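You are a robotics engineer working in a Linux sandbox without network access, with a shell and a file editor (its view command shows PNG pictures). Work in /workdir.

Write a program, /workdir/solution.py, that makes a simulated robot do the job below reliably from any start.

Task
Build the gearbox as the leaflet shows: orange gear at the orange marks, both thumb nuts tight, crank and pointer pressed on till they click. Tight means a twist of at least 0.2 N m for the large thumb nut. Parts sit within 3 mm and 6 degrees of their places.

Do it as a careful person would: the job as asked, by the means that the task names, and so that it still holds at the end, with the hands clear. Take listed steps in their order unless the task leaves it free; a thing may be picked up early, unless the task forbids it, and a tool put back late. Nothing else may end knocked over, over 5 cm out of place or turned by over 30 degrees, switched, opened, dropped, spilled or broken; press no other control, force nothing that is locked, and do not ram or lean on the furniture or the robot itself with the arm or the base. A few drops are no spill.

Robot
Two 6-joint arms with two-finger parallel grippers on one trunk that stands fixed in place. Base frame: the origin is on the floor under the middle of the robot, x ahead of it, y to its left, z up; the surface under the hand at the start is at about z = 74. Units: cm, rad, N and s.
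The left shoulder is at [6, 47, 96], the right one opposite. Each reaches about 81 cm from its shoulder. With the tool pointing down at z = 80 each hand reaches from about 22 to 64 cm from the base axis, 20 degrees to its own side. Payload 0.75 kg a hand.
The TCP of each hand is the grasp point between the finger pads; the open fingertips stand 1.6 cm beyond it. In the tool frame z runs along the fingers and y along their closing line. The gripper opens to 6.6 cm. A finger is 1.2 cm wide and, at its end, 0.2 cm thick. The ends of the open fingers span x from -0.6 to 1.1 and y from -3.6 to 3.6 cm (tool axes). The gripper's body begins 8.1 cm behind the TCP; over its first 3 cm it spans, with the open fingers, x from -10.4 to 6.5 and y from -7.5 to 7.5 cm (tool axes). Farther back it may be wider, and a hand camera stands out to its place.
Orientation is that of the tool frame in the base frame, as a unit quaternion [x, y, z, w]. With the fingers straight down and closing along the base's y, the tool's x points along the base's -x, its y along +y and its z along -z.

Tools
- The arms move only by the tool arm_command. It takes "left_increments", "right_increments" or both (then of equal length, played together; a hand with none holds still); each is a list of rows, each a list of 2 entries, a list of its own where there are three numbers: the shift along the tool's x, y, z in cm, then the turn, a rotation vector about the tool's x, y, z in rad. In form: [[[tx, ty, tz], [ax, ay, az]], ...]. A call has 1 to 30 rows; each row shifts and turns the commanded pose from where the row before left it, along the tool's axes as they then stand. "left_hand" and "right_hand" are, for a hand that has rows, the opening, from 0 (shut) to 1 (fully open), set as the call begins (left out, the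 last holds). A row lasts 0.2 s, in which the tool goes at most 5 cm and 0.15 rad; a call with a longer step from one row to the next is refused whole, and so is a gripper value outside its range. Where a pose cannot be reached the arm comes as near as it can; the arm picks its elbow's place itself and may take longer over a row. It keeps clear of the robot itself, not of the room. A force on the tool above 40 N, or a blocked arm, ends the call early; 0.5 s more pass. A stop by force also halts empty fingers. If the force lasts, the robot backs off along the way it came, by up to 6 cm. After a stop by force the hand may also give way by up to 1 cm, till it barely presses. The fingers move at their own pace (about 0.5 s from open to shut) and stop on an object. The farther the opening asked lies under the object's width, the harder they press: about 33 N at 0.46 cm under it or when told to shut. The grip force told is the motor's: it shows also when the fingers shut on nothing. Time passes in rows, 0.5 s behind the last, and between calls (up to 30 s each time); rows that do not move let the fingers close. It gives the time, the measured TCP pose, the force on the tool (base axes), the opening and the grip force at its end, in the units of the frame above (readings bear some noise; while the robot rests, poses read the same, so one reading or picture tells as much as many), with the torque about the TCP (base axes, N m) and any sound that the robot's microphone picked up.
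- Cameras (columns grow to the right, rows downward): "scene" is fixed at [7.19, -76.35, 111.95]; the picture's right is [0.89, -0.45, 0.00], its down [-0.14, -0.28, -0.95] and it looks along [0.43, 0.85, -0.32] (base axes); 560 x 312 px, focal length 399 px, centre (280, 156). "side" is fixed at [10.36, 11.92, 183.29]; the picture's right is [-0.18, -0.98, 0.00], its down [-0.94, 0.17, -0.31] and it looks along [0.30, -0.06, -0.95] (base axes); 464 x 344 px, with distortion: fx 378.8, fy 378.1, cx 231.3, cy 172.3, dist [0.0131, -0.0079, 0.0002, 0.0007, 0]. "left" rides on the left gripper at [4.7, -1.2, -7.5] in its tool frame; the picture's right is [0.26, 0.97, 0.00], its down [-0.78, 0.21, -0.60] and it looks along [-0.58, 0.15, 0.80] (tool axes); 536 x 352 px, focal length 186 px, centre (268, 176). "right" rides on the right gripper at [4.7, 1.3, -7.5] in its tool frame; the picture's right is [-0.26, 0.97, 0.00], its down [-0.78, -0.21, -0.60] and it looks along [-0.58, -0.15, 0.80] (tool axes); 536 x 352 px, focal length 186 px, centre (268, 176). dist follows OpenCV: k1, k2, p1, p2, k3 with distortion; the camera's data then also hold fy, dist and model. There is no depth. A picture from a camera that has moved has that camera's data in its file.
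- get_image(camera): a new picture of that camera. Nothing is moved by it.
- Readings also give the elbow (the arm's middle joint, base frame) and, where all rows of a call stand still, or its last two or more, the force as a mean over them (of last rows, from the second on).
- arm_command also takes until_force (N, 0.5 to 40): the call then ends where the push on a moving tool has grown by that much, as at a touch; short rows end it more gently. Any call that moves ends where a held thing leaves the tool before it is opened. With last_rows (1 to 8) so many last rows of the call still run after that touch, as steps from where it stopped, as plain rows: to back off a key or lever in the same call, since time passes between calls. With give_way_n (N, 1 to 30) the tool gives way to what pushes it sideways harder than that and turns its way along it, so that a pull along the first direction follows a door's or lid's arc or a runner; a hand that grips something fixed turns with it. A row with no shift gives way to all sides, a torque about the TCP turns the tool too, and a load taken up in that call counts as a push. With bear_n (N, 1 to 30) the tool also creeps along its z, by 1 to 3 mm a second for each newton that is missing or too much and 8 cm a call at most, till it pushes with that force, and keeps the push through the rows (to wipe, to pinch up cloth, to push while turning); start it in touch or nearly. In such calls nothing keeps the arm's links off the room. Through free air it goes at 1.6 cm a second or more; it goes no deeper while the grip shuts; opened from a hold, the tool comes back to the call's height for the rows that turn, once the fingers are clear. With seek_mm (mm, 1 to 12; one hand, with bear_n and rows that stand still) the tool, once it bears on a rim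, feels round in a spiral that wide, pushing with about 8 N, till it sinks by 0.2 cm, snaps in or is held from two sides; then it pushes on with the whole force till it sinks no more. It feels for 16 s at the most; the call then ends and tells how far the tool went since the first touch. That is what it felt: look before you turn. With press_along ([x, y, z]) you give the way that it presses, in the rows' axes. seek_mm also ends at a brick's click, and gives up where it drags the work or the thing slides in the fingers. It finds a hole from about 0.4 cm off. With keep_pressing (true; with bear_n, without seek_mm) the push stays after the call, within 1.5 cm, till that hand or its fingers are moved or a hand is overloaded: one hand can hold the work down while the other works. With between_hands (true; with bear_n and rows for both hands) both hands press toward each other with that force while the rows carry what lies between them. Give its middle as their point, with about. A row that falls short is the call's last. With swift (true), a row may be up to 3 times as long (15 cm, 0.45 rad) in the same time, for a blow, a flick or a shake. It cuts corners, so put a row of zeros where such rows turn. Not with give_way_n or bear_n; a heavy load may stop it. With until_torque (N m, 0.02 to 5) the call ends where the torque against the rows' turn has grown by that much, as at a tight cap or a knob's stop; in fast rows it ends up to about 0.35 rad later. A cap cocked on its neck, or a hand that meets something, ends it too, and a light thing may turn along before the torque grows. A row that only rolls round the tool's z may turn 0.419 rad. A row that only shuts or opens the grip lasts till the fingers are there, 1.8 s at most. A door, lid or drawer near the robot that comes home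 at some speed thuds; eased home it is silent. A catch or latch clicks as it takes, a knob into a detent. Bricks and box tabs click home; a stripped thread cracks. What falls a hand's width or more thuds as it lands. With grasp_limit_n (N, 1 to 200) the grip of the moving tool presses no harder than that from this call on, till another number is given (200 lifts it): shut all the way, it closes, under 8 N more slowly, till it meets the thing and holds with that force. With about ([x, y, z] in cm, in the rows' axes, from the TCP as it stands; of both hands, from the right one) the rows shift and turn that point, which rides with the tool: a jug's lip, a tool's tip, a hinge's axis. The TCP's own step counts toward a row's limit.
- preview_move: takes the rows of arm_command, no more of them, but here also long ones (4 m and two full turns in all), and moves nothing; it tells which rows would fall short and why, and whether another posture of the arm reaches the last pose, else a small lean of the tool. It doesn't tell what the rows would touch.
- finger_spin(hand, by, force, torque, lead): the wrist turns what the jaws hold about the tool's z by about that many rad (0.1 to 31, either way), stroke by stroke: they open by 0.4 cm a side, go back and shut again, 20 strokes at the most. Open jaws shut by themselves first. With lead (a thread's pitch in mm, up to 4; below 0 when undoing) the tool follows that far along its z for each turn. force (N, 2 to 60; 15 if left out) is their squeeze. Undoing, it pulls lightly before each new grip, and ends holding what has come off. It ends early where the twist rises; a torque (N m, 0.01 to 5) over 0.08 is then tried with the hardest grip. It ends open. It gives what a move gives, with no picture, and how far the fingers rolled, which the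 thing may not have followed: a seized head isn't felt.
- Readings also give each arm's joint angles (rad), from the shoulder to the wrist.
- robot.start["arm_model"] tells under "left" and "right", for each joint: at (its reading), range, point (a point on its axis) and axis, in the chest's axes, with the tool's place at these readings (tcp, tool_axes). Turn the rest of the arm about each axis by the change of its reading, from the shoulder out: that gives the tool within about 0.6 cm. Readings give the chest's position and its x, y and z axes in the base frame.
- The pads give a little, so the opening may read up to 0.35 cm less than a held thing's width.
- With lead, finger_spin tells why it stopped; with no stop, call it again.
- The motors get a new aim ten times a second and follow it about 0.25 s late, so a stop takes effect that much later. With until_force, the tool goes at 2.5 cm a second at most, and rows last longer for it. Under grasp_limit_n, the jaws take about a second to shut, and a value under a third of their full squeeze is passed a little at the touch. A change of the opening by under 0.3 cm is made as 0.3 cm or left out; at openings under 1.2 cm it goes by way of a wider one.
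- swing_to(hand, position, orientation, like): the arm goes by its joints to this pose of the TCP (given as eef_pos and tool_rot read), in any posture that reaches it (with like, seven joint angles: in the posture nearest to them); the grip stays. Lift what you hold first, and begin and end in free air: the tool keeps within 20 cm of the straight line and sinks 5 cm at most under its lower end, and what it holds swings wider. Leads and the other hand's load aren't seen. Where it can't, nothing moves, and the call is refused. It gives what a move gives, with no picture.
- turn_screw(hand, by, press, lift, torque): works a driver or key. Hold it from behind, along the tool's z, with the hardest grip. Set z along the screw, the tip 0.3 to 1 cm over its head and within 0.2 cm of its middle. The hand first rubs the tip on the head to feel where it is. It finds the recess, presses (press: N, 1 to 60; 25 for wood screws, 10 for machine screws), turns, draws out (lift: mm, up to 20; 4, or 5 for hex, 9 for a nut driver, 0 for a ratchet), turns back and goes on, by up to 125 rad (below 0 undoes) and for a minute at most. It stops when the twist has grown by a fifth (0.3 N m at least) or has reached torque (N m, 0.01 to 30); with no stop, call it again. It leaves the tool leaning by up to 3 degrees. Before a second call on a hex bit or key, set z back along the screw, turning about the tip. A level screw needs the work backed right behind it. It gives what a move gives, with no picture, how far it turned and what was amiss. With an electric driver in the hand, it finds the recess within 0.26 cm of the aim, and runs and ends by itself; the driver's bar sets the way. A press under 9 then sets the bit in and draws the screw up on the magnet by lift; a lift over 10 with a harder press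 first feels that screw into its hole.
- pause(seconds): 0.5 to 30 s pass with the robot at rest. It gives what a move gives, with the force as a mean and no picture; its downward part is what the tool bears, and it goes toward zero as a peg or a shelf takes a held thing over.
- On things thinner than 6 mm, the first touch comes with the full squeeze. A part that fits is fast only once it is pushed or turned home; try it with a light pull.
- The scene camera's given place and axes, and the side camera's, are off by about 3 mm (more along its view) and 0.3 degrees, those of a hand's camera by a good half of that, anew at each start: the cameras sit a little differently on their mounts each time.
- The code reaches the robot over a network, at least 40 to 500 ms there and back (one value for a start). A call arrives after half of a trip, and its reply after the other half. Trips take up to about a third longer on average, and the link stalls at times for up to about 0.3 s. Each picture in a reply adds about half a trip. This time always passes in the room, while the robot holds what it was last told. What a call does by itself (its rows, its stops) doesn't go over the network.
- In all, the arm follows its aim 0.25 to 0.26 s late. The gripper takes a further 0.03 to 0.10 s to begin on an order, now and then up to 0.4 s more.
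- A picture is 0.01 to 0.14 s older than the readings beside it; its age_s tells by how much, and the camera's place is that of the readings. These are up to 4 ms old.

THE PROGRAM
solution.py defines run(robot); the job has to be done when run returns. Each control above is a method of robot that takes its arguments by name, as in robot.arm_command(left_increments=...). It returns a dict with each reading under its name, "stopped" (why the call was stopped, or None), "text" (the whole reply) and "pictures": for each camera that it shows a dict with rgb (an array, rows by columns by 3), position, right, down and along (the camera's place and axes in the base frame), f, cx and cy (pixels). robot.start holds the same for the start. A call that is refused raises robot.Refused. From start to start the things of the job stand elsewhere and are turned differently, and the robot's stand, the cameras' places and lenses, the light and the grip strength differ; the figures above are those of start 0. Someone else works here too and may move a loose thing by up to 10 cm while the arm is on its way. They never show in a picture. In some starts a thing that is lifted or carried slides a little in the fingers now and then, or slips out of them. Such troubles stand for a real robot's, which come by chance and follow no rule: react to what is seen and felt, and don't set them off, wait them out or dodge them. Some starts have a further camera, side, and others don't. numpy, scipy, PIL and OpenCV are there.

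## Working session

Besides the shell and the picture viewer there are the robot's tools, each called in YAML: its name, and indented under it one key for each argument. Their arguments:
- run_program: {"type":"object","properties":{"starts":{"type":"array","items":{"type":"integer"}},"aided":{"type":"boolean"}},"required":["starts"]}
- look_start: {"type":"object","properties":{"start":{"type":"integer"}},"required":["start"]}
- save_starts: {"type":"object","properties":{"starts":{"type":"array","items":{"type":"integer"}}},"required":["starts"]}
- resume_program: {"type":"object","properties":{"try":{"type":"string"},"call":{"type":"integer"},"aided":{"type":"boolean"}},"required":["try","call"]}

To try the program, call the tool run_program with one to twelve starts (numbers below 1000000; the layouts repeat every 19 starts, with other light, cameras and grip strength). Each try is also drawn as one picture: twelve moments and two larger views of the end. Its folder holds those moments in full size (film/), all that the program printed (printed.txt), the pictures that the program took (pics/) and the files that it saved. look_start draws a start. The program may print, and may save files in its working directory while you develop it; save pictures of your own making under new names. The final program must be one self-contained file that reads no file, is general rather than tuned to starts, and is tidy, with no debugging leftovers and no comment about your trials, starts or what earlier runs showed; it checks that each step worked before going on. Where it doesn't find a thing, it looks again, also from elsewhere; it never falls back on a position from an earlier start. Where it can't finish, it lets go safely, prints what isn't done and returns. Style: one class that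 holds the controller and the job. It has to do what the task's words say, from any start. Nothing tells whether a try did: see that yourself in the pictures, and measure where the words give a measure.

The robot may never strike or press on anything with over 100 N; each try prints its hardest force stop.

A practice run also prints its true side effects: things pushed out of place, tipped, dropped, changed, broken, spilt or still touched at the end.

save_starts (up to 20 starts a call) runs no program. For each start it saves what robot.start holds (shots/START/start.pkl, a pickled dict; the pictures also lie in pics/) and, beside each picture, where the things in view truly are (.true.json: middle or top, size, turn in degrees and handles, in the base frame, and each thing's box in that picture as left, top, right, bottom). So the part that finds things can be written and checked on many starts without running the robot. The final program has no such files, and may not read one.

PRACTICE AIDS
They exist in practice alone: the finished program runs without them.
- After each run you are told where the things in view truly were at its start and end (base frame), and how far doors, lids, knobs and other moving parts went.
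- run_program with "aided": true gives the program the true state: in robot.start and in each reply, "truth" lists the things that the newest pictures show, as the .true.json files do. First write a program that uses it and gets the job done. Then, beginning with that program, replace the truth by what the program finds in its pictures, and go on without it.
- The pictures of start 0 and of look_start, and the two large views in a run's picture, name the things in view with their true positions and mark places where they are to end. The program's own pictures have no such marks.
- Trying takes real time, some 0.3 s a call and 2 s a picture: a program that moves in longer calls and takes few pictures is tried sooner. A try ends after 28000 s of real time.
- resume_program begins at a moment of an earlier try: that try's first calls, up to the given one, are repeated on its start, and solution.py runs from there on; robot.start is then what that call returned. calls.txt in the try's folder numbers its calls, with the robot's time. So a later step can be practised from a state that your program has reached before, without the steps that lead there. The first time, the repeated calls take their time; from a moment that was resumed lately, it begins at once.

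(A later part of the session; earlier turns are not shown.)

run_program:
  starts: [5,14]
  aided: true

```text
start 5: the program crashed; ended at 65 s after 39 calls; force stops 0; side effects: gb base is still touched; gb bearing4 is still touched; picture: runs/010_start5/film.png
truly, at the start (base frame, cm): gearbox base middle [46.2, 1.4, 79.0], turned -91.0 degrees; orange gear shaft middle [56.0, 33.6, 79.0], turned 0.0 degrees; blue gear shaft middle [35.6, 18.0, 77.8], turned 173.0 degrees; yellow gear shaft middle [36.1, 9.5, 77.8], turned 166.0 degrees; green gear shaft middle [36.1, 37.8, 78.6], turned -24.0 degrees; red-sealed bearing middle [50.6, -18.6, 75.3], turned -93.0 degrees; red-sealed bearing middle [50.3, -23.5, 75.3], turned -93.0 degrees; red-sealed bearing middle [50.0, -28.5, 75.3], turned -93.0 degrees; red-sealed bearing middle [49.7, -33.5, 75.3], turned -93.0 degrees; red-sealed bearing middle [44.4, -18.2, 75.3], turned -93.0 degrees; red-sealed bearing middle [44.1, -23.2, 75.3], turned -93.0 degrees; red-sealed bearing middle [43.8, -28.2, 75.3], turned -93.0 degrees; red-sealed bearing middle [43.5, -33.2, 75.3], turned -93.0 degrees; bearing bridge middle [56.3, -28.9, 75.8], turned -93.0 degrees; pillar sleeve middle [64.0, 31.5, 76.5], turned -28.0 degrees; pillar sleeve middle [34.8, -6.4, 76.5], turned 58.0 degrees
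truly, at the end (base frame, cm): gearbox base middle [46.2, 1.4, 79.0], turned -91.0 degrees; orange gear shaft middle [56.0, 33.6, 79.0], turned 0.0 degrees; blue gear shaft middle [35.6, 18.0, 77.8], turned 173.0 degrees; yellow gear shaft middle [36.1, 9.5, 77.8], turned 166.0 degrees; green gear shaft middle [36.1, 37.8, 78.6], turned -24.0 degrees; red-sealed bearing middle [50.5, -18.6, 75.3], turned -93.0 degrees; red-sealed bearing middle [50.3, -23.6, 75.3], turned -93.0 degrees; red-sealed bearing middle [50.0, -28.6, 75.3], turned -93.0 degrees; red-sealed bearing middle [49.7, -33.6, 75.3], turned -93.0 degrees; red-sealed bearing middle [46.3, 7.4, 76.4], turned -107.0 degrees; red-sealed bearing middle [44.1, -23.2, 75.3], turned -93.0 degrees; red-sealed bearing middle [43.8, -28.2, 75.3], turned -93.0 degrees; red-sealed bearing middle [43.5, -33.2, 75.3], turned -93.0 degrees; bearing bridge middle [56.3, -28.9, 75.8], turned -93.0 degrees; pillar sleeve middle [64.0, 31.5, 76.5], turned -28.0 degrees; pillar sleeve middle [34.8, -6.4, 76.5], turned 58.0 degrees
Traceback (most recent call last):
  File "solution.py", line 35, in run
    for x in POCKETS: bearing(x,1.7)
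                      ~~~~~~~^^^^^^^
  File "solution.py", line 32, in bearing
    b.let_go(h,b.base,[.08,.08,.15,.08,.08,0]); b.rise(h,1.2); b.look(h); b.tell(part,'LEFT')
    ~~~~~~~~^^^^^^^^^^^^^^^^^^^^^^^^^^^^^^^^^^
TypeError: GearboxBuilder.let_go() takes 3 positional arguments but 4 were given

start 14: the program crashed; ended at 65 s after 36 calls; force stops 0; side effects: none; picture: runs/010_start14/film.png
truly, at the start (base frame, cm): gearbox base middle [44.6, 3.6, 79.0], turned -87.0 degrees; orange gear shaft middle [41.7, 23.2, 79.0], turned 36.0 degrees; blue gear shaft middle [52.5, 32.5, 78.2], turned 34.0 degrees; yellow gear shaft middle [28.6, 35.2, 77.8], turned -146.0 degrees; green gear shaft middle [44.9, 51.3, 78.6], turned -15.0 degrees; red-sealed bearing middle [45.4, -14.2, 75.3], turned -90.0 degrees; red-sealed bearing middle [45.4, -19.2, 75.3], turned -90.0 degrees; red-sealed bearing middle [45.4, -24.2, 75.3], turned -90.0 degrees; red-sealed bearing middle [45.4, -29.2, 75.3], turned -90.0 degrees; red-sealed bearing middle [39.2, -14.2, 75.3], turned -90.0 degrees; red-sealed bearing middle [39.2, -19.2, 75.3], turned -90.0 degrees; red-sealed bearing middle [39.2, -24.2, 75.3], turned -90.0 degrees; red-sealed bearing middle [39.2, -29.2, 75.3], turned -90.0 degrees; bearing bridge middle [51.7, -24.2, 75.8], turned -90.0 degrees; pillar sleeve middle [28.9, 2.5, 76.5], turned -16.0 degrees; pillar sleeve middle [57.0, 39.6, 76.5], turned 91.0 degrees
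truly, at the end (base frame, cm): gearbox base middle [44.6, 3.6, 79.0], turned -87.0 degrees; orange gear shaft middle [41.7, 23.2, 79.0], turned 36.0 degrees; blue gear shaft middle [52.5, 32.5, 78.2], turned 34.0 degrees; yellow gear shaft middle [28.6, 35.2, 77.8], turned -146.0 degrees; green gear shaft middle [44.9, 51.3, 78.6], turned -15.0 degrees; red-sealed bearing middle [45.8, -14.6, 75.3], turned -90.0 degrees; red-sealed bearing middle [45.8, -19.6, 75.3], turned -90.0 degrees; red-sealed bearing middle [45.7, -24.6, 75.3], turned -90.0 degrees; red-sealed bearing middle [39.7, -14.6, 75.3], turned -104.0 degrees; red-sealed bearing middle [39.6, -19.5, 75.3], turned -90.0 degrees; red-sealed bearing middle [39.5, -24.5, 75.3], turned -90.0 degrees; red-sealed bearing middle [39.5, -29.5, 75.3], turned -90.0 degrees; bearing bridge middle [51.9, -24.4, 75.8], turned -90.0 degrees; pillar sleeve middle [28.9, 2.5, 76.5], turned -16.0 degrees; pillar sleeve middle [57.0, 39.6, 76.5], turned 91.0 degrees; large thumb nut middle [27.0, -32.7, 74.6], turned -171.0 degrees
Traceback (most recent call last):
  File "solution.py", line 35, in run
    for x in POCKETS: bearing(x,1.7)
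                      ~~~~~~~^^^^^^^
  File "solution.py", line 32, in bearing
    b.let_go(h,b.base,[.08,.08,.15,.08,.08,0]); b.rise(h,1.2); b.look(h); b.tell(part,'LEFT')
    ~~~~~~~~^^^^^^^^^^^^^^^^^^^^^^^^^^^^^^^^^^
TypeError: GearboxBuilder.let_go() takes 3 positional arguments but 4 were given
```

```bash
cd /workdir/runs/010_start5 && grep -v "move\|look" log.txt | cut -c1-170
```

```text
[15 35s] PLAN bearing right cost 3.26 tilt 29.0
[28 50s] in hand [-0.046 -0.017  0.179] [0.007 0.005] 2.48
[34 60s] ABOVE bearing in base [-5.99 -0.06  2.53] axis [0.002 0.006] | est [46.23  7.31 76.94] | true ([46.2, 7.4, 76.9], 1, [76.5, 77.4])
[38 64s] LOWER False
[39 64s] DOWN bearing in base [-6.02  0.04  2.04] axis [ 0.003 -0.006] | est [46.33  7.33 76.45] | true ([46.3, 7.4, 76.4], 0, [76.0, 76.9])
```

```bash
cd /workdir && ls -la . src tools && wc -l src/* tools/*.py && cat solution.py
```

```text
.:
total 40
drwxr-xr-x  9 agent agent 4096 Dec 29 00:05 .
drwxr-xr-x 22 root  root  4096 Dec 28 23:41 ..
drwxr-xr-x  2 agent agent 4096 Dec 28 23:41 pics
drwxr-xr-x 26 agent agent 4096 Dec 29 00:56 runs
drwxr-xr-x 21 agent agent 4096 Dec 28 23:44 shots
-rw-r--r--  1 agent agent 3797 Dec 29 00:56 solution.py
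drwxr-xr-x  2 agent agent 4096 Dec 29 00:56 src
drwxr-xr-x  3 agent agent 4096 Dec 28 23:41 start0
drwxr-xr-x  3 agent agent 4096 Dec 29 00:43 tools
drwxr-xr-x  2 agent agent 4096 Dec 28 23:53 view

src:
total 76
drwxr-xr-x 2 agent agent  4096 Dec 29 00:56 .
drwxr-xr-x 9 agent agent  4096 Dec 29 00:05 ..
-rw-r--r-- 1 agent agent 13700 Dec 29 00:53 a_geo.py
-rw-r--r-- 1 agent agent  5883 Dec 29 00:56 b_shapes.py
-rw-r--r-- 1 agent agent 15219 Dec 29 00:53 c_core.py
-rw-r--r-- 1 agent agent  6806 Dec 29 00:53 d_motion.py
-rw-r--r-- 1 agent agent  5959 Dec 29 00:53 f_plan.py
-rw-r--r-- 1 agent agent  4379 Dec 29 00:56 g_hand.py
-rw-r--r-- 1 agent agent  1384 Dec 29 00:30 g_job.py

tools:
total 76
drwxr-xr-x 3 agent agent 4096 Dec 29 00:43 .
drwxr-xr-x 9 agent agent 4096 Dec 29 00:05 ..
drwxr-xr-x 2 agent agent 4096 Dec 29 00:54 __pycache__
-rw-r--r-- 1 agent agent 3919 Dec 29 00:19 arm.py
-rw-r--r-- 1 agent agent  300 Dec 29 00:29 build.py
-rw-r--r-- 1 agent agent  544 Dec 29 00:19 cal9.py
-rw-r--r-- 1 agent agent 4173 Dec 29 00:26 dev.py
-rw-r--r-- 1 agent agent 2396 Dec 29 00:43 exp_insert.py
-rw-r--r-- 1 agent agent 8692 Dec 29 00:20 geo.py
-rw-r--r-- 1 agent agent 3282 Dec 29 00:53 hooks.py
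-rw-r--r-- 1 agent agent 1651 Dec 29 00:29 off.py
-rw-r--r-- 1 agent agent  951 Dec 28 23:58 plot.py
-rw-r--r-- 1 agent agent  577 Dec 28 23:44 sheet.py
-rw-r--r-- 1 agent agent  264 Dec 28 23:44 up.py
-rw-r--r-- 1 agent agent 4859 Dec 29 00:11 vis.py
  319 src/a_geo.py
  111 src/b_shapes.py
  290 src/c_core.py
  123 src/d_motion.py
  106 src/f_plan.py
   83 src/g_hand.py
   31 src/g_job.py
   58 tools/arm.py
    5 tools/build.py
    7 tools/cal9.py
   83 tools/dev.py
   41 tools/exp_insert.py
  203 tools/geo.py
   51 tools/hooks.py
   25 tools/off.py
   15 tools/plot.py
   11 tools/sheet.py
    6 tools/up.py
   77 tools/vis.py
 1645 total
import sys; sys.path.insert(0,'/workdir/tools')
from hooks import *
def run(robot):
    b=Dev(robot); T=list(robot.start['truth']); from_truth(b,T); L,R=b.hands
    for h in b.hands: b.park(h); b.fit_mount(b.photograph(h))
    for h in (L,R):
        for dh in (0,.7*np.sign(h.shoulder[1])): b.travel(h,b.viewing(h,b.pose_of(b.base)[:3,3],20.,dh,0)); b.look(h)
    seat=lambda x,z: (lambda: b.pose_of(b.base)@frame([x,0,z]))
    def fetch(part,target,first):
        plan=b.plan(part,b.alike(part,shifted(target(),.2*UP)))
        if plan is None: b.log('NO PLAN',part.name); return
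        h=plan.hand; b.log('PLAN',part.name,h.name,'cost',round(plan.cost,2),'tilt',np.degrees(plan.grip.tilt).round())
        b.take(part,plan); b.log('in hand',(plan.grip.frame@part.pose)[:3,3],(plan.grip.frame@part.pose)[:2,2],h.opening)
        if part is b.bridge:
            turn_=inverse(target())@plan.target; plan.to=lambda: target()@frame(rot=turn_[:3,:3])
        else: plan.to=target
        b.travel(h,b.carrying_pose(h,shifted(plan.to(),(first+1.5)*UP),plan.put[:3,:3])); b.may_slide(h); b.look(h)
        b.hover(plan,plan.to,first+.35); b.tell(part,'ABOVE')
        return plan
    free=list(b.bearings)
    def bearing(x,z,upper=None):
        part=min(free,key=lambda t:np.linalg.norm((t.pose if t.pose is not None else frame())[:2,3]-[30,0])); free[:]=[t for t in free if t is not part]
        target=seat(x,z)
        if upper:
            top=upper.shape.points[:,2].max(); over=lambda: frame(np.r_[apply(b.pose_of(upper),[0,0,top])[:2],target()[2,3]])
            first=1+top-z; plan=fetch(part,over,first)
            if not plan: return
            b.log('THREAD',b.lower(plan,over,first-.35)); b.may_slide(plan.hand); b.loosen(upper,[.02,.02,.02,.01,.01,.05]); b.look(plan.hand)
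        else: plan=fetch(part,target,.45)
        if not plan: return
        h=plan.hand; b.log('LOWER',b.lower(plan,target,.18)); b.may_slide(h); b.look(h); b.tell(part,'DOWN')
        b.let_go(h,b.base,[.08,.08,.15,.08,.08,0]); b.rise(h,1.2); b.look(h); b.tell(part,'LEFT')
        lv=b.press(h,plan.put[:3,:3],lambda: apply(target(),[0,0,.8]),1.6,12.); b.loosen(part,[.04,.04,.1,.08,.08,0]); b.look(h); b.tell(part,f'PRESSED {lv-target()[2,3]:.2f}')
        if upper: b.tell(upper)
    for x in POCKETS: bearing(x,1.7)
    b.save('bearings')
    for x,g in zip(POCKETS,b.gears):
        plan=fetch(g,seat(x,1.),1.55)
        if not plan: continue
        h=plan.hand; b.log('ENTER',b.lower(plan,plan.to,1.1)); b.may_slide(h); b.look(h); b.tell(g,'ENTER')
        b.log('LOWER',b.lower(plan,plan.to,.1,twist=.12)); b.may_slide(h); b.look(h); b.tell(g,'DOWN')
        b.let_go(h,b.base,[.05,.05,.2,.03,.03,.1]); b.rise(h,2.5); b.look(h); b.tell(g,'LEFT')
    b.save('gears')
    for x,g in zip(STUDS,b.sleeves):
        plan=fetch(g,seat(x,DECK),STUD_TOP-DECK)
        if not plan: continue
        h=plan.hand; b.log('ENTER',b.lower(plan,plan.to,STUD_TOP-DECK-.8)); b.log('LOWER',b.lower(plan,plan.to,.1,2.))
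        b.let_go(h,b.base,np.zeros(6)); b.assume(g,frame([x,0,DECK]),[.03,.03,.01,.003,.003,0],b.base); b.rise(h,4); b.look(h); b.tell(g,'LEFT')
    for g in b.gears: b.tell(g)
    b.save('sleeves')
    g=b.bridge; plan=fetch(g,seat(0,7.15),3.2)
    if plan:
        h=plan.hand
        for z in (2.9,2.3,1.3,.1):
            b.log('LOWER',z,b.lower(plan,plan.to,z)); b.may_slide(h)
            for t in b.gears: b.loosen(t,[.02,.02,.02,.01,.01,.05])
            b.look(h); b.tell(g,'DOWN')
        b.let_go(h,b.base,[.05,.05,.2,.02,.02,.01]); b.rise(h,4); b.look(h); b.tell(g,'LEFT')
        for t in b.gears: b.tell(t)
        b.save('bridge')
        for x,t in zip(POCKETS,b.gears): bearing(x,7.7,t)
        b.save('upper')
    for h in b.hands: b.park(h)
    print('real',time.time()-b.t0)
```

```bash
cd /workdir && cat src/a_geo.py src/b_shapes.py
```

```text
import math
from types import SimpleNamespace as Record

import cv2
import numpy as np
from scipy.linalg import block_diag
from scipy.spatial import ConvexHull
from scipy.spatial.transform import Rotation

cv2.setNumThreads(1)
UP = np.array([0., 0., 1.])
DOWN = np.diag([-1., 1., -1.])
TABLE = 74.


# ---------------------------------------------------------------- frames

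def turn(vector):
    """Rotation matrix of a rotation vector."""
    return cv2.Rodrigues(np.asarray(vector, float).reshape(3))[0]


def turn_vector(rot):
    return Rotation.from_matrix(rot).as_rotvec()


def about_y(angle):
    c, s = math.cos(angle), math.sin(angle)
    return np.array([[c, 0, s], [0, 1, 0], [-s, 0, c]])


def about_z(angle):
    c, s = math.cos(angle), math.sin(angle)
    return np.array([[c, -s, 0], [s, c, 0], [0, 0, 1]])


def aligning(start, end):
    """The shortest rotation that takes one unit vector to another."""
    axis = np.cross(start, end)
    size = np.linalg.norm(axis)
    return turn(axis / size * math.atan2(size, start @ end) if size > 1e-9 else [0, math.pi * (start @ end < 0), 0])


def frame(place=(0, 0, 0), rot=None):
    out = np.eye(4)
    out[:3, 3] = place
    if rot is not None:
        out[:3, :3] = rot
    return out


def inverse(f):
    return frame(-f[:3, :3].T @ f[:3, 3], f[:3, :3].T)


def apply(f, points):
    return np.asarray(points) @ f[:3, :3].T + f[:3, 3]


def shifted(f, by):
    return frame(f[:3, 3] + by, f[:3, :3])


def spun(f, angle):
    return frame(f[:3, 3], f[:3, :3] @ about_z(angle))


def lever(place, rot):
    """Maps a shift and a turn about a place, in the axes rot, to a twist about the origin."""
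    return np.block([[rot, np.cross(np.eye(3), place) @ rot], [np.zeros((3, 3)), rot]])


def tilt_of(f):
    return math.acos(min(1., max(-1., f[2, 2])))


def ramp(value, low, high):
    return np.clip((value - low) / (high - low), 0, 1)


def select(record, keep):
    return Record(**{name: value[keep] for name, value in vars(record).items()})


# ---------------------------------------------------------------- arm

UPPER_ARM, ELBOW_BEND, FOREARM, WRIST = math.hypot(30, 6), math.atan2(6, 30), 30., 20.
STRETCH = 59.4
STIFFNESS = np.array([4300., 26500., 22700., 1040., 3700., 1040.])
FRICTION, LOAD_FRICTION = np.array([5.6, 4.4, 2.7, 1.4, 1., 4.7]) / 1000, .43
FINGERTIP = np.array([.36, 0., 1.61])


def links(shoulder, q):
    """The tool's frame, and a point on the axis and the axis of each joint."""
    upper = about_z(q[0]) @ about_y(q[1])
    elbow = shoulder + upper @ [6., 0., 30.]
    fore = upper @ about_y(q[2])
    wrist = elbow + fore[:, 2] * FOREARM
    hand = fore @ about_z(q[3]) @ about_y(q[4])
    return (frame(wrist + hand[:, 2] * WRIST, hand @ about_z(q[5])),
            np.array([shoulder, shoulder, elbow, wrist, wrist, wrist]),
            np.array([UP, upper[:, 1], upper[:, 1], fore[:, 2], hand[:, 1], hand[:, 2]]))


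def joints_for(shoulder, pose, stretch=UPPER_ARM + FOREARM - 1e-6):
    """Joint angles for one or many tool poses, with the wrist drawn in where it is too far, and the wrist's distance."""
    x, y, z = np.moveaxis(pose[..., :3, 3] - WRIST * pose[..., :3, 2] - shoulder, -1, 0)
    distance = np.sqrt(x ** 2 + y ** 2 + z ** 2)
    drawn = np.minimum(distance, stretch)
    bend = np.arccos(np.clip((drawn ** 2 - UPPER_ARM ** 2 - FOREARM ** 2) / (2 * UPPER_ARM * FOREARM), -1, 1))
    lean = np.arccos(np.clip(z / drawn, -1, 1)) - np.arctan2(FOREARM * np.sin(bend), UPPER_ARM + FOREARM * np.cos(bend))
    heading = np.arctan2(y, x)
    c, s, cos, sin = (f(angle)[..., None] for angle in (heading, lean + bend) for f in (np.cos, np.sin))
    outward, across = c * pose[..., 0, :3] + s * pose[..., 1, :3], c * pose[..., 1, :3] - s * pose[..., 0, :3]
    under, along = cos * outward - sin * pose[..., 2, :3], sin * outward + cos * pose[..., 2, :3]
    return np.stack([heading, lean - ELBOW_BEND, bend + ELBOW_BEND, np.arctan2(across[..., 2], under[..., 2]),
                     np.arccos(np.clip(along[..., 2], -1, 1)), np.arctan2(along[..., 1], -along[..., 0])], -1), distance


def sag(shoulder, q, push):
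    """How far the arm's weight and a push of the fingertips bend each joint away from its command."""
    tool, points, axes = links(shoulder, q)
    torque = np.zeros((6, 3))
    for point, force, carriers in ((points[2], -7.4 * UP, 2), (points[3], -8 * UP, 3), (apply(tool, FINGERTIP), -.5 * UP - push, 6)):
        torque[:carriers] += np.cross(point - points[:carriers], force)
    return (torque * axes).sum(1) / STIFFNESS


def leaning(heading, tilt):
    """The tool's orientation with level closing line, the fingers leaning toward a heading."""
    return about_z(heading) @ about_y(-tilt) @ DOWN


# ---------------------------------------------------------------- solids

def ring(radius, centre=(0, 0), count=24):
    angle = np.arange(count) * 2 * np.pi / count
    radius = radius * (1 + np.pi ** 2 / (3 * count ** 2))
    return np.add(centre, radius * np.c_[np.cos(angle), np.sin(angle)])


def rectangle(left, right, near, far):
    return np.array([[left, near], [right, near], [right, far], [left, far]], float)


def rounded(half_length, half_width, radius):
    """A rectangle with round corners and further points along its long sides."""
    corner = ring(radius, count=16)
    corners = corner + np.sign(corner + 1e-9) * [half_length - radius, half_width - radius]
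    sides = [[x, y] for x in np.linspace(-.8, .8, 9) * half_length for y in (-half_width, half_width)]
    return np.vstack([corners, sides])


def solid(colour, *layers, sign=1, sigma=1.):
    """Convex hull of outlines, each given as (points, height); a single one is a flat patch.

    Its edge is looked for in the map of its colour (sign -1: it has less of it than what lies around),
    and trusted to sigma, one number or one for each layer.
    """
    points = np.vstack([np.c_[outline, np.full(len(outline), z)] for outline, z in layers])
    sigmas = np.repeat(np.broadcast_to(sigma, len(layers)), [len(outline) for outline, _ in layers])
    flat = len(layers) == 1
    planes = None if flat else np.unique(ConvexHull(points).equations.round(4), axis=0)
    return Record(points=points, planes=planes, colour=colour, sign=sign, sigmas=sigmas, flat=flat)


def cylinder(colour, radius, low, high, centre=(0, 0), chamfer=0., count=24, **more):
    layers = [(ring(radius, centre, count), low + chamfer), (ring(radius, centre, count), high - chamfer)]
    layers += [(ring(radius - chamfer, centre, count), z) for z in (low, high) if chamfer]
    return solid(colour, *layers, **more)


def prism(colour, outline, low, high, **more):
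    return solid(colour, (outline, low), (outline, high), **more)


def depth_in(part, points):
    """How far the points lie outside a solid, at the least; below zero inside."""
    return (points @ part.planes[:, :3].T + part.planes[:, 3]).max(1)


def cloud(solids, spacing):
    """Points spread over the surfaces of solids."""
    found = []
    for part in solids:
        for a, b, c in part.points[ConvexHull(part.points).simplices]:
            count = int(max(np.linalg.norm(b - a), np.linalg.norm(c - a), np.linalg.norm(c - b)) / spacing * 1.5) + 1
            u, v = np.array([(i, j) for i in range(count + 1) for j in range(count + 1 - i)]).T / count
            found.append(a + np.outer(u, b - a) + np.outer(v, c - a))
    found = np.vstack(found)
    found = found[np.argsort(-np.linalg.norm(found - found.mean(0), axis=1))]
    return found[np.unique(np.round(found / spacing), axis=0, return_index=True)[1]]


def hidden(solids, eye, points, margin):
    """Which of the points lie behind one of the solids, seen from the eye (all in the solids' frame)."""
    out = np.zeros(len(points), bool)
    rays = points - eye
    for part in solids:
        slope = rays @ part.planes[:, :3].T + 1e-12
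        cross = (margin - part.planes[:, 3] - part.planes[:, :3] @ eye) / slope
        enter = np.where(slope < 0, cross, 0).max(1)
        out |= (enter < np.minimum(np.where(slope > 0, cross, 1).min(1), .975)) & (enter > 0)
    return out


# ---------------------------------------------------------------- pictures

WOOD = np.array([210., 181., 131.])
REDNESS = np.array([1, -.5, -.5])


def wood_gain(rgb):
    """Gains per channel that bring the table top in a picture to its standard colour."""
    pixels = rgb[::3, ::3].reshape(-1, 3).astype(float) + 4
    x, y = np.log(pixels[:, 0] / pixels[:, 1]), np.log(pixels[:, 1] / pixels[:, 2])
    wood = (x > .03) & (x < .35) & (y > .18) & (y < .6) & (pixels[:, 0] > 110) & (pixels[:, 0] < 256)
    return (WOOD + 4) / np.median(pixels[wood], axis=0) if wood.sum() > 400 else None


def colour_maps(rgb):
    """For each colour a picture that is higher on things of that colour than around them."""
    r, g, b = cv2.split(cv2.log(cv2.GaussianBlur(rgb, (0, 0), .8) + 6))
    x, y = r - g, g - b
    lit = ramp(np.maximum(r, np.maximum(g, b)), 3.3, 3.7)
    return {
        'orange': lit * ramp(x, .25, .5) * ramp(y - .35 * x, .1, .3),
        'yellow': lit * ramp(y, .5, .85) * ramp(x, .42, .3) * ramp(x, -.35, -.2),
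        'green': lit * ramp(x, -.08, -.45) * ramp(y, -.15, .05),
        'blue': lit * ramp(y, -.15, -.6) * ramp(x, .25, .1),
        'red': lit * ramp(x, .35, .75) * ramp(y - .35 * x, .15, -.05) * ramp(y, -.3, -.18),
        'seal': lit * ramp(x - np.abs(y), .03, .3),
        'dark': -1.2 * r,
        'white': 2.5 * b,
    }


def project(view, points):
    """Pixels of points that are given in the camera's frame."""
    return view.f * points[:, :2] / np.maximum(points[:, 2:], .05) + view.centre


def pick(picture, pixels):
    pixels = pixels.astype(np.float32)
    return cv2.remap(picture, pixels[..., 0], pixels[..., 1], cv2.INTER_LINEAR, borderMode=cv2.BORDER_REPLICATE)


def hull(view, points):
    """The corners of a convex thing's outline: their numbers and their pixels."""
    ahead = np.flatnonzero(points[:, 2] > .8)
    if len(ahead) < 3:
        return ahead[:0], np.zeros((0, 2))
    pixels = project(view, points[ahead])
    order = cv2.convexHull(pixels.astype(np.float32), returnPoints=False)[:, 0]
    return ahead[order], pixels[order]


def fill(mask, pixels, value=255):
    if len(pixels) > 2:
        cv2.fillConvexPoly(mask, np.round(np.clip(pixels, -2e4, 2e4) * 8).astype(np.int32), value, shift=3)


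def outline(view, solids, to_camera, step=3.):
    """Points on the outline of a thing, in its own frame, with their normals in the picture."""
    shapes, filled, rows = [], {}, []
    for part in solids:
        seen = apply(to_camera, part.points)
        order, pixels = hull(view, seen)
        if len(order) > 2 and not (part.flat and to_camera[:3, 2] @ seen[0] > 0):
            shapes.append((part, order, pixels, seen[:, 2]))
            if not part.flat:
                fill(filled.setdefault(part.colour, np.zeros(view.free.shape, np.uint8)), pixels)
    for part, order, pixels, depth in shapes:
        after = np.roll(order, -1)
        side = np.roll(pixels, -1, 0) - pixels
        length = np.hypot(*side.T) + 1e-9
        ends = np.cumsum(length)
        at = np.arange(step / 2, min(ends[-1], 6000), step)
        k = np.searchsorted(ends, at)
        share = 1 - (ends[k] - at) / length[k]
        first, second = order[k], after[k]
        weight = share * depth[first] / (share * depth[first] + (1 - share) * depth[second])
        pixel = pixels[k] + share[:, None] * side[k]
        normal = side[k][:, ::-1] * [1, -1] / length[k][:, None]
        sigma = np.maximum(part.sigmas[first], part.sigmas[second])
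        keep = (pixel > 3).all(1) & (pixel < np.array(view.free.shape[::-1]) - 4).all(1) & np.isfinite(sigma)
        if keep.any():
            keep &= pick(view.free, pixel[None])[0] > 200
            if not part.flat:
                keep &= pick(filled[part.colour], (pixel + 1.8 * normal)[None])[0] < 100
            points = part.points[first] + weight[:, None] * (part.points[second] - part.points[first])
            rows.append((points[keep], part.sign * normal[keep], np.full(keep.sum(), part.colour), sigma[keep]))
    rows.append((np.zeros((0, 3)), np.zeros((0, 2)), np.zeros(0, str), np.zeros(0)))
    return Record(**dict(zip(('points', 'normals', 'colours', 'sigmas'), map(np.concatenate, zip(*rows)))))


def find_edges(view, pixels, normals, colours, reach):
    """How far along its normal each point's edge lies, and how clear it is."""
    offsets = np.arange(-reach - 4, reach + 5.)
    lines = pixels[:, None] + offsets[None, :, None] * normals[:, None]
    level = np.zeros(lines.shape[:2], np.float32)
    for colour in set(colours):
        mine = colours == colour
        level[mine] = pick(view.maps[colour], lines[mine])
    score = (level[:, 2:-6] + level[:, 3:-5] - level[:, 5:-3] - level[:, 6:-2]) / 2
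    free = pick(view.free, lines) > 200
    score = (np.minimum(score, .6) + .05 * score) * (free[:, 4:-4] & free[:, 2:-6] & free[:, 6:-2])
    best = np.argmax(score * np.exp(-.5 * (offsets[4:-4] / reach) ** 2), 1)
    clear, coarse = score[np.arange(len(pixels)), best], offsets[4:-4][best]
    fine = np.arange(-3, 3.1, .5)
    lines = pixels[:, None] + (coarse[:, None] + fine)[..., None] * normals[:, None]
    along = normals[:, None, ::-1] * [.7, -.7]
    rgb = pick(view.rgb, lines + along) + pick(view.rgb, lines - along)
    change = rgb[:, 1:4].sum(1) - rgb[:, -4:-1].sum(1)
    change[colours == 'seal'] = REDNESS
    slope = np.maximum(np.einsum('nkc,nc->nk', rgb[:, :-2] - rgb[:, 2:], change), 0)
    slope = np.maximum(slope - .5 * slope.max(1, keepdims=True), 0) + 1e-9
    return coarse + slope @ fine[1:-1] / slope.sum(1), clear


# ---------------------------------------------------------------- the gripper and the parts

WIDEST = 6.6
DECK = 2.15
POCKETS = (-6., -2., 2., 6.)
STUDS = (-10.2, 10.2)
STUD_TOP = 9.9
LEAFLET = 42., 29.7
TILTS = np.radians([0, 8, 15, 22, 29, 36, 42, 47, 52])


def finger(side, opening):
    """The solids of a finger: its tapering end, its bow and its root."""
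    def section(left, right, inner, outer, z):
        return rectangle(left, right, side * (opening / 2 + inner), side * (opening / 2 + outer)), z
    return [solid('dark', section(-.13, .85, 0, .19, 1.61), section(-2.2, 2.12, .54, 2.73, -4.5)),
            solid('dark', section(-2.2, 2.4, .1, 2.7, -4.5), section(-2.2, 3.2, .1, 2.9, -5.5),
                  section(-2.2, 2.6, .1, 3., -6.5)),
            solid('dark', section(-2.2, 2.6, .1, 3., -6.3), section(-2.2, 2.2, .1, 4.2, -8.1))]


HAND_BODY = [prism(None, rectangle(-3.5, 3.5, -7.5, 7.5), -12., -8.1),
             prism(None, rectangle(-10.4, -3, -2.6, 2.6), -14., -8.1),
             prism(None, rectangle(2.9, 6.5, -3.1, 3.1), -11., -6.5),
             cylinder(None, 4.2, -22., -12., count=8)]


def grips(points, width, lowest, headings=(0.,), tilts=TILTS, cost=0.):
    """Tool frames in a part's frame: the fingers pinch at a point, their lowest corner so far below it."""
    found = []
    for point in points:
        for heading in headings:
            for tilt in tilts:
                rot = leaning(heading, tilt)
                depth = (lowest - .49 * abs(math.sin(tilt))) / max(math.cos(tilt), .5)
                found.append(Record(frame=frame(point - rot @ (FINGERTIP - depth * UP), rot), width=width, tilt=tilt, cost=cost))
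    return found


def shape(colour, edges, bulk, holds=(), rests=(), symmetry=0, teeth=None, stable=(0,), regrip=2.5):
    """A kind of part. Symmetry counts its like positions about z (0: round); rests are ways it can lie."""
    points = np.vstack([part.points for part in bulk])
    centre = (points.min(0) + points.max(0)) / 2
    rests = [aligning(np.array(down) / np.linalg.norm(down), -UP) for down in [-UP, *rests]]
    return Record(colour=colour, edges=edges, bulk=bulk, grips=list(holds), symmetry=symmetry, teeth=teeth,
                  rests=rests, stable=[rests[k] for k in stable], regrip=regrip,
                  points=points, cloud=cloud(bulk, .8), centre=centre,
                  radius=np.linalg.norm(points - centre, axis=1).max())


def gear_shape(colour, count, low, height, pinion):
    pitch, high = count / 8, low + .78
    core = [cylinder(colour, .472, 0, height, chamfer=.09, count=16), cylinder(colour, .736, 1.6, 5.95, count=16)]
    if pinion:
        core.append(cylinder(colour, 1.45, high, high + 1.05, count=16, sigma=np.inf))
    tooth = np.array([(pitch + r, side * w) for r, w in ((-.4, .18), (0, .13), (.22, .06)) for side in (-1, 1)])
    teeth = [prism(colour, tooth @ about_z(2 * np.pi * k / count)[:2, :2], low, high) for k in range(count)]
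    lying = [(low + .1, 0, -pitch + .2), (height - high, 0, pitch - .2)]
    return shape(colour, core + [cylinder(colour, pitch - .31, low, high)] + teeth,
                 core + [cylinder(colour, pitch + .1, low, high, count=16)],
                 grips([(0, 0, height - .8)], .95, .6), lying,
                 teeth=Record(count=count, radius=pitch + .05, level=(low + high) / 2))


def base_shape():
    block = solid('dark', (rounded(11.7, 4.18, .4), DECK), (rounded(11.75, 4.26, .4), .45), sigma=(1, 4))
    marks = [solid('dark', (rectangle(-11.22, -7.8, side * 1.98, side * 3.66), DECK), sign=-1) for side in (-1, 1)]
    studs = [cylinder(None, .42, DECK, STUD_TOP, (x, 0), count=8) for x in STUDS]
    return shape('dark', [block] + marks, [prism('dark', rectangle(-11.7, 11.7, -4.2, 4.2), .1, DECK)] + studs, symmetry=1)


def bearing_shape():
    seal = [solid('seal', (ring(1.13), .8)), solid('seal', (ring(.67), .8), sign=-1)]
    return shape('seal', seal, [cylinder(None, 1.3, 0, .8, count=12)], grips([(0, 0, .6)], 2.6, .3))


def sleeve_shape():
    body = [cylinder('dark', .79, 0, 5, chamfer=.05)]
    return shape('dark', body, [cylinder('dark', .79, 0, 5, count=12)], grips([(0, 0, 4.)], 1.6, .7), [(1, 0, 0)])


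def bridge_shape():
    holes = [(ring(1.33, (x, 0)), 1.) for x in POCKETS] + [(ring(.44, (x, 0)), 1.) for x in STUDS]
    edges = [solid('white', (rounded(11.62, 1.81, .43), 1.))] + [solid('white', hole, sign=-1, sigma=2) for hole in holes]
    return shape('white', edges, [prism('white', rectangle(-11.6, 11.6, -1.8, 1.8), 0, 1)],
                 grips([(0, 0, .65)], 3.6, .5, tilts=TILTS[:7]) + grips([(-4, 0, .65), (4, 0, .65)], 3.6, .5, tilts=TILTS[:6], cost=3),
                 symmetry=2)


def nut_shape():
    body = cylinder('blue', 1.31, 0, 1.3, chamfer=.08, sigma=1.5)
    return shape('blue', [body, solid('blue', (ring(.55), 1.3), sign=-1)], [cylinder('blue', 1.31, 0, 1.3, count=12)],
                 grips([(0, 0, .75)], 2.65, .45), [(1, 0, 0)])


def crank_shape():
    arm = np.vstack([ring(.68, count=16), ring(.68, (2.41, 0), 16)])
    parts = [cylinder('orange', .945, 0, 1.6, chamfer=.05), prism('orange', arm, 1.15, 1.57),
             cylinder('dark', .63, 1.57, 3.73, (2.41, 0), chamfer=.06)]
    sides = [(-.13, side, .08) for side in (-1, 1)]
    holds = grips([(0, 0, .9)], 1.9, .5, (0, np.pi), TILTS[:6])
    holds += grips([(1.06, 0, 1.4)], 4.05, .6, (np.pi / 2, -np.pi / 2), np.r_[TILTS, -TILTS[6:]])
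    return shape('orange', parts, parts, holds, sides + [(1.15, 0, -2.15), (-2.13, 0, 2.7)], symmetry=1)


def pointer_shape():
    parts = [cylinder('red', .937, 0, 1.58, chamfer=.04), prism('red', np.vstack([ring(.937), [2.57, 0]]), 1.2, 1.58)]
    holds = grips([(0, 0, 1.)], 1.9, .55, np.radians([0, 20, -20, 180, 160, 200]))
    return shape('red', parts, parts, holds, [(0, 0, 1), (1.2, 0, -1.63), (.36, .93, 0), (.36, -.93, 0)], symmetry=1)
```

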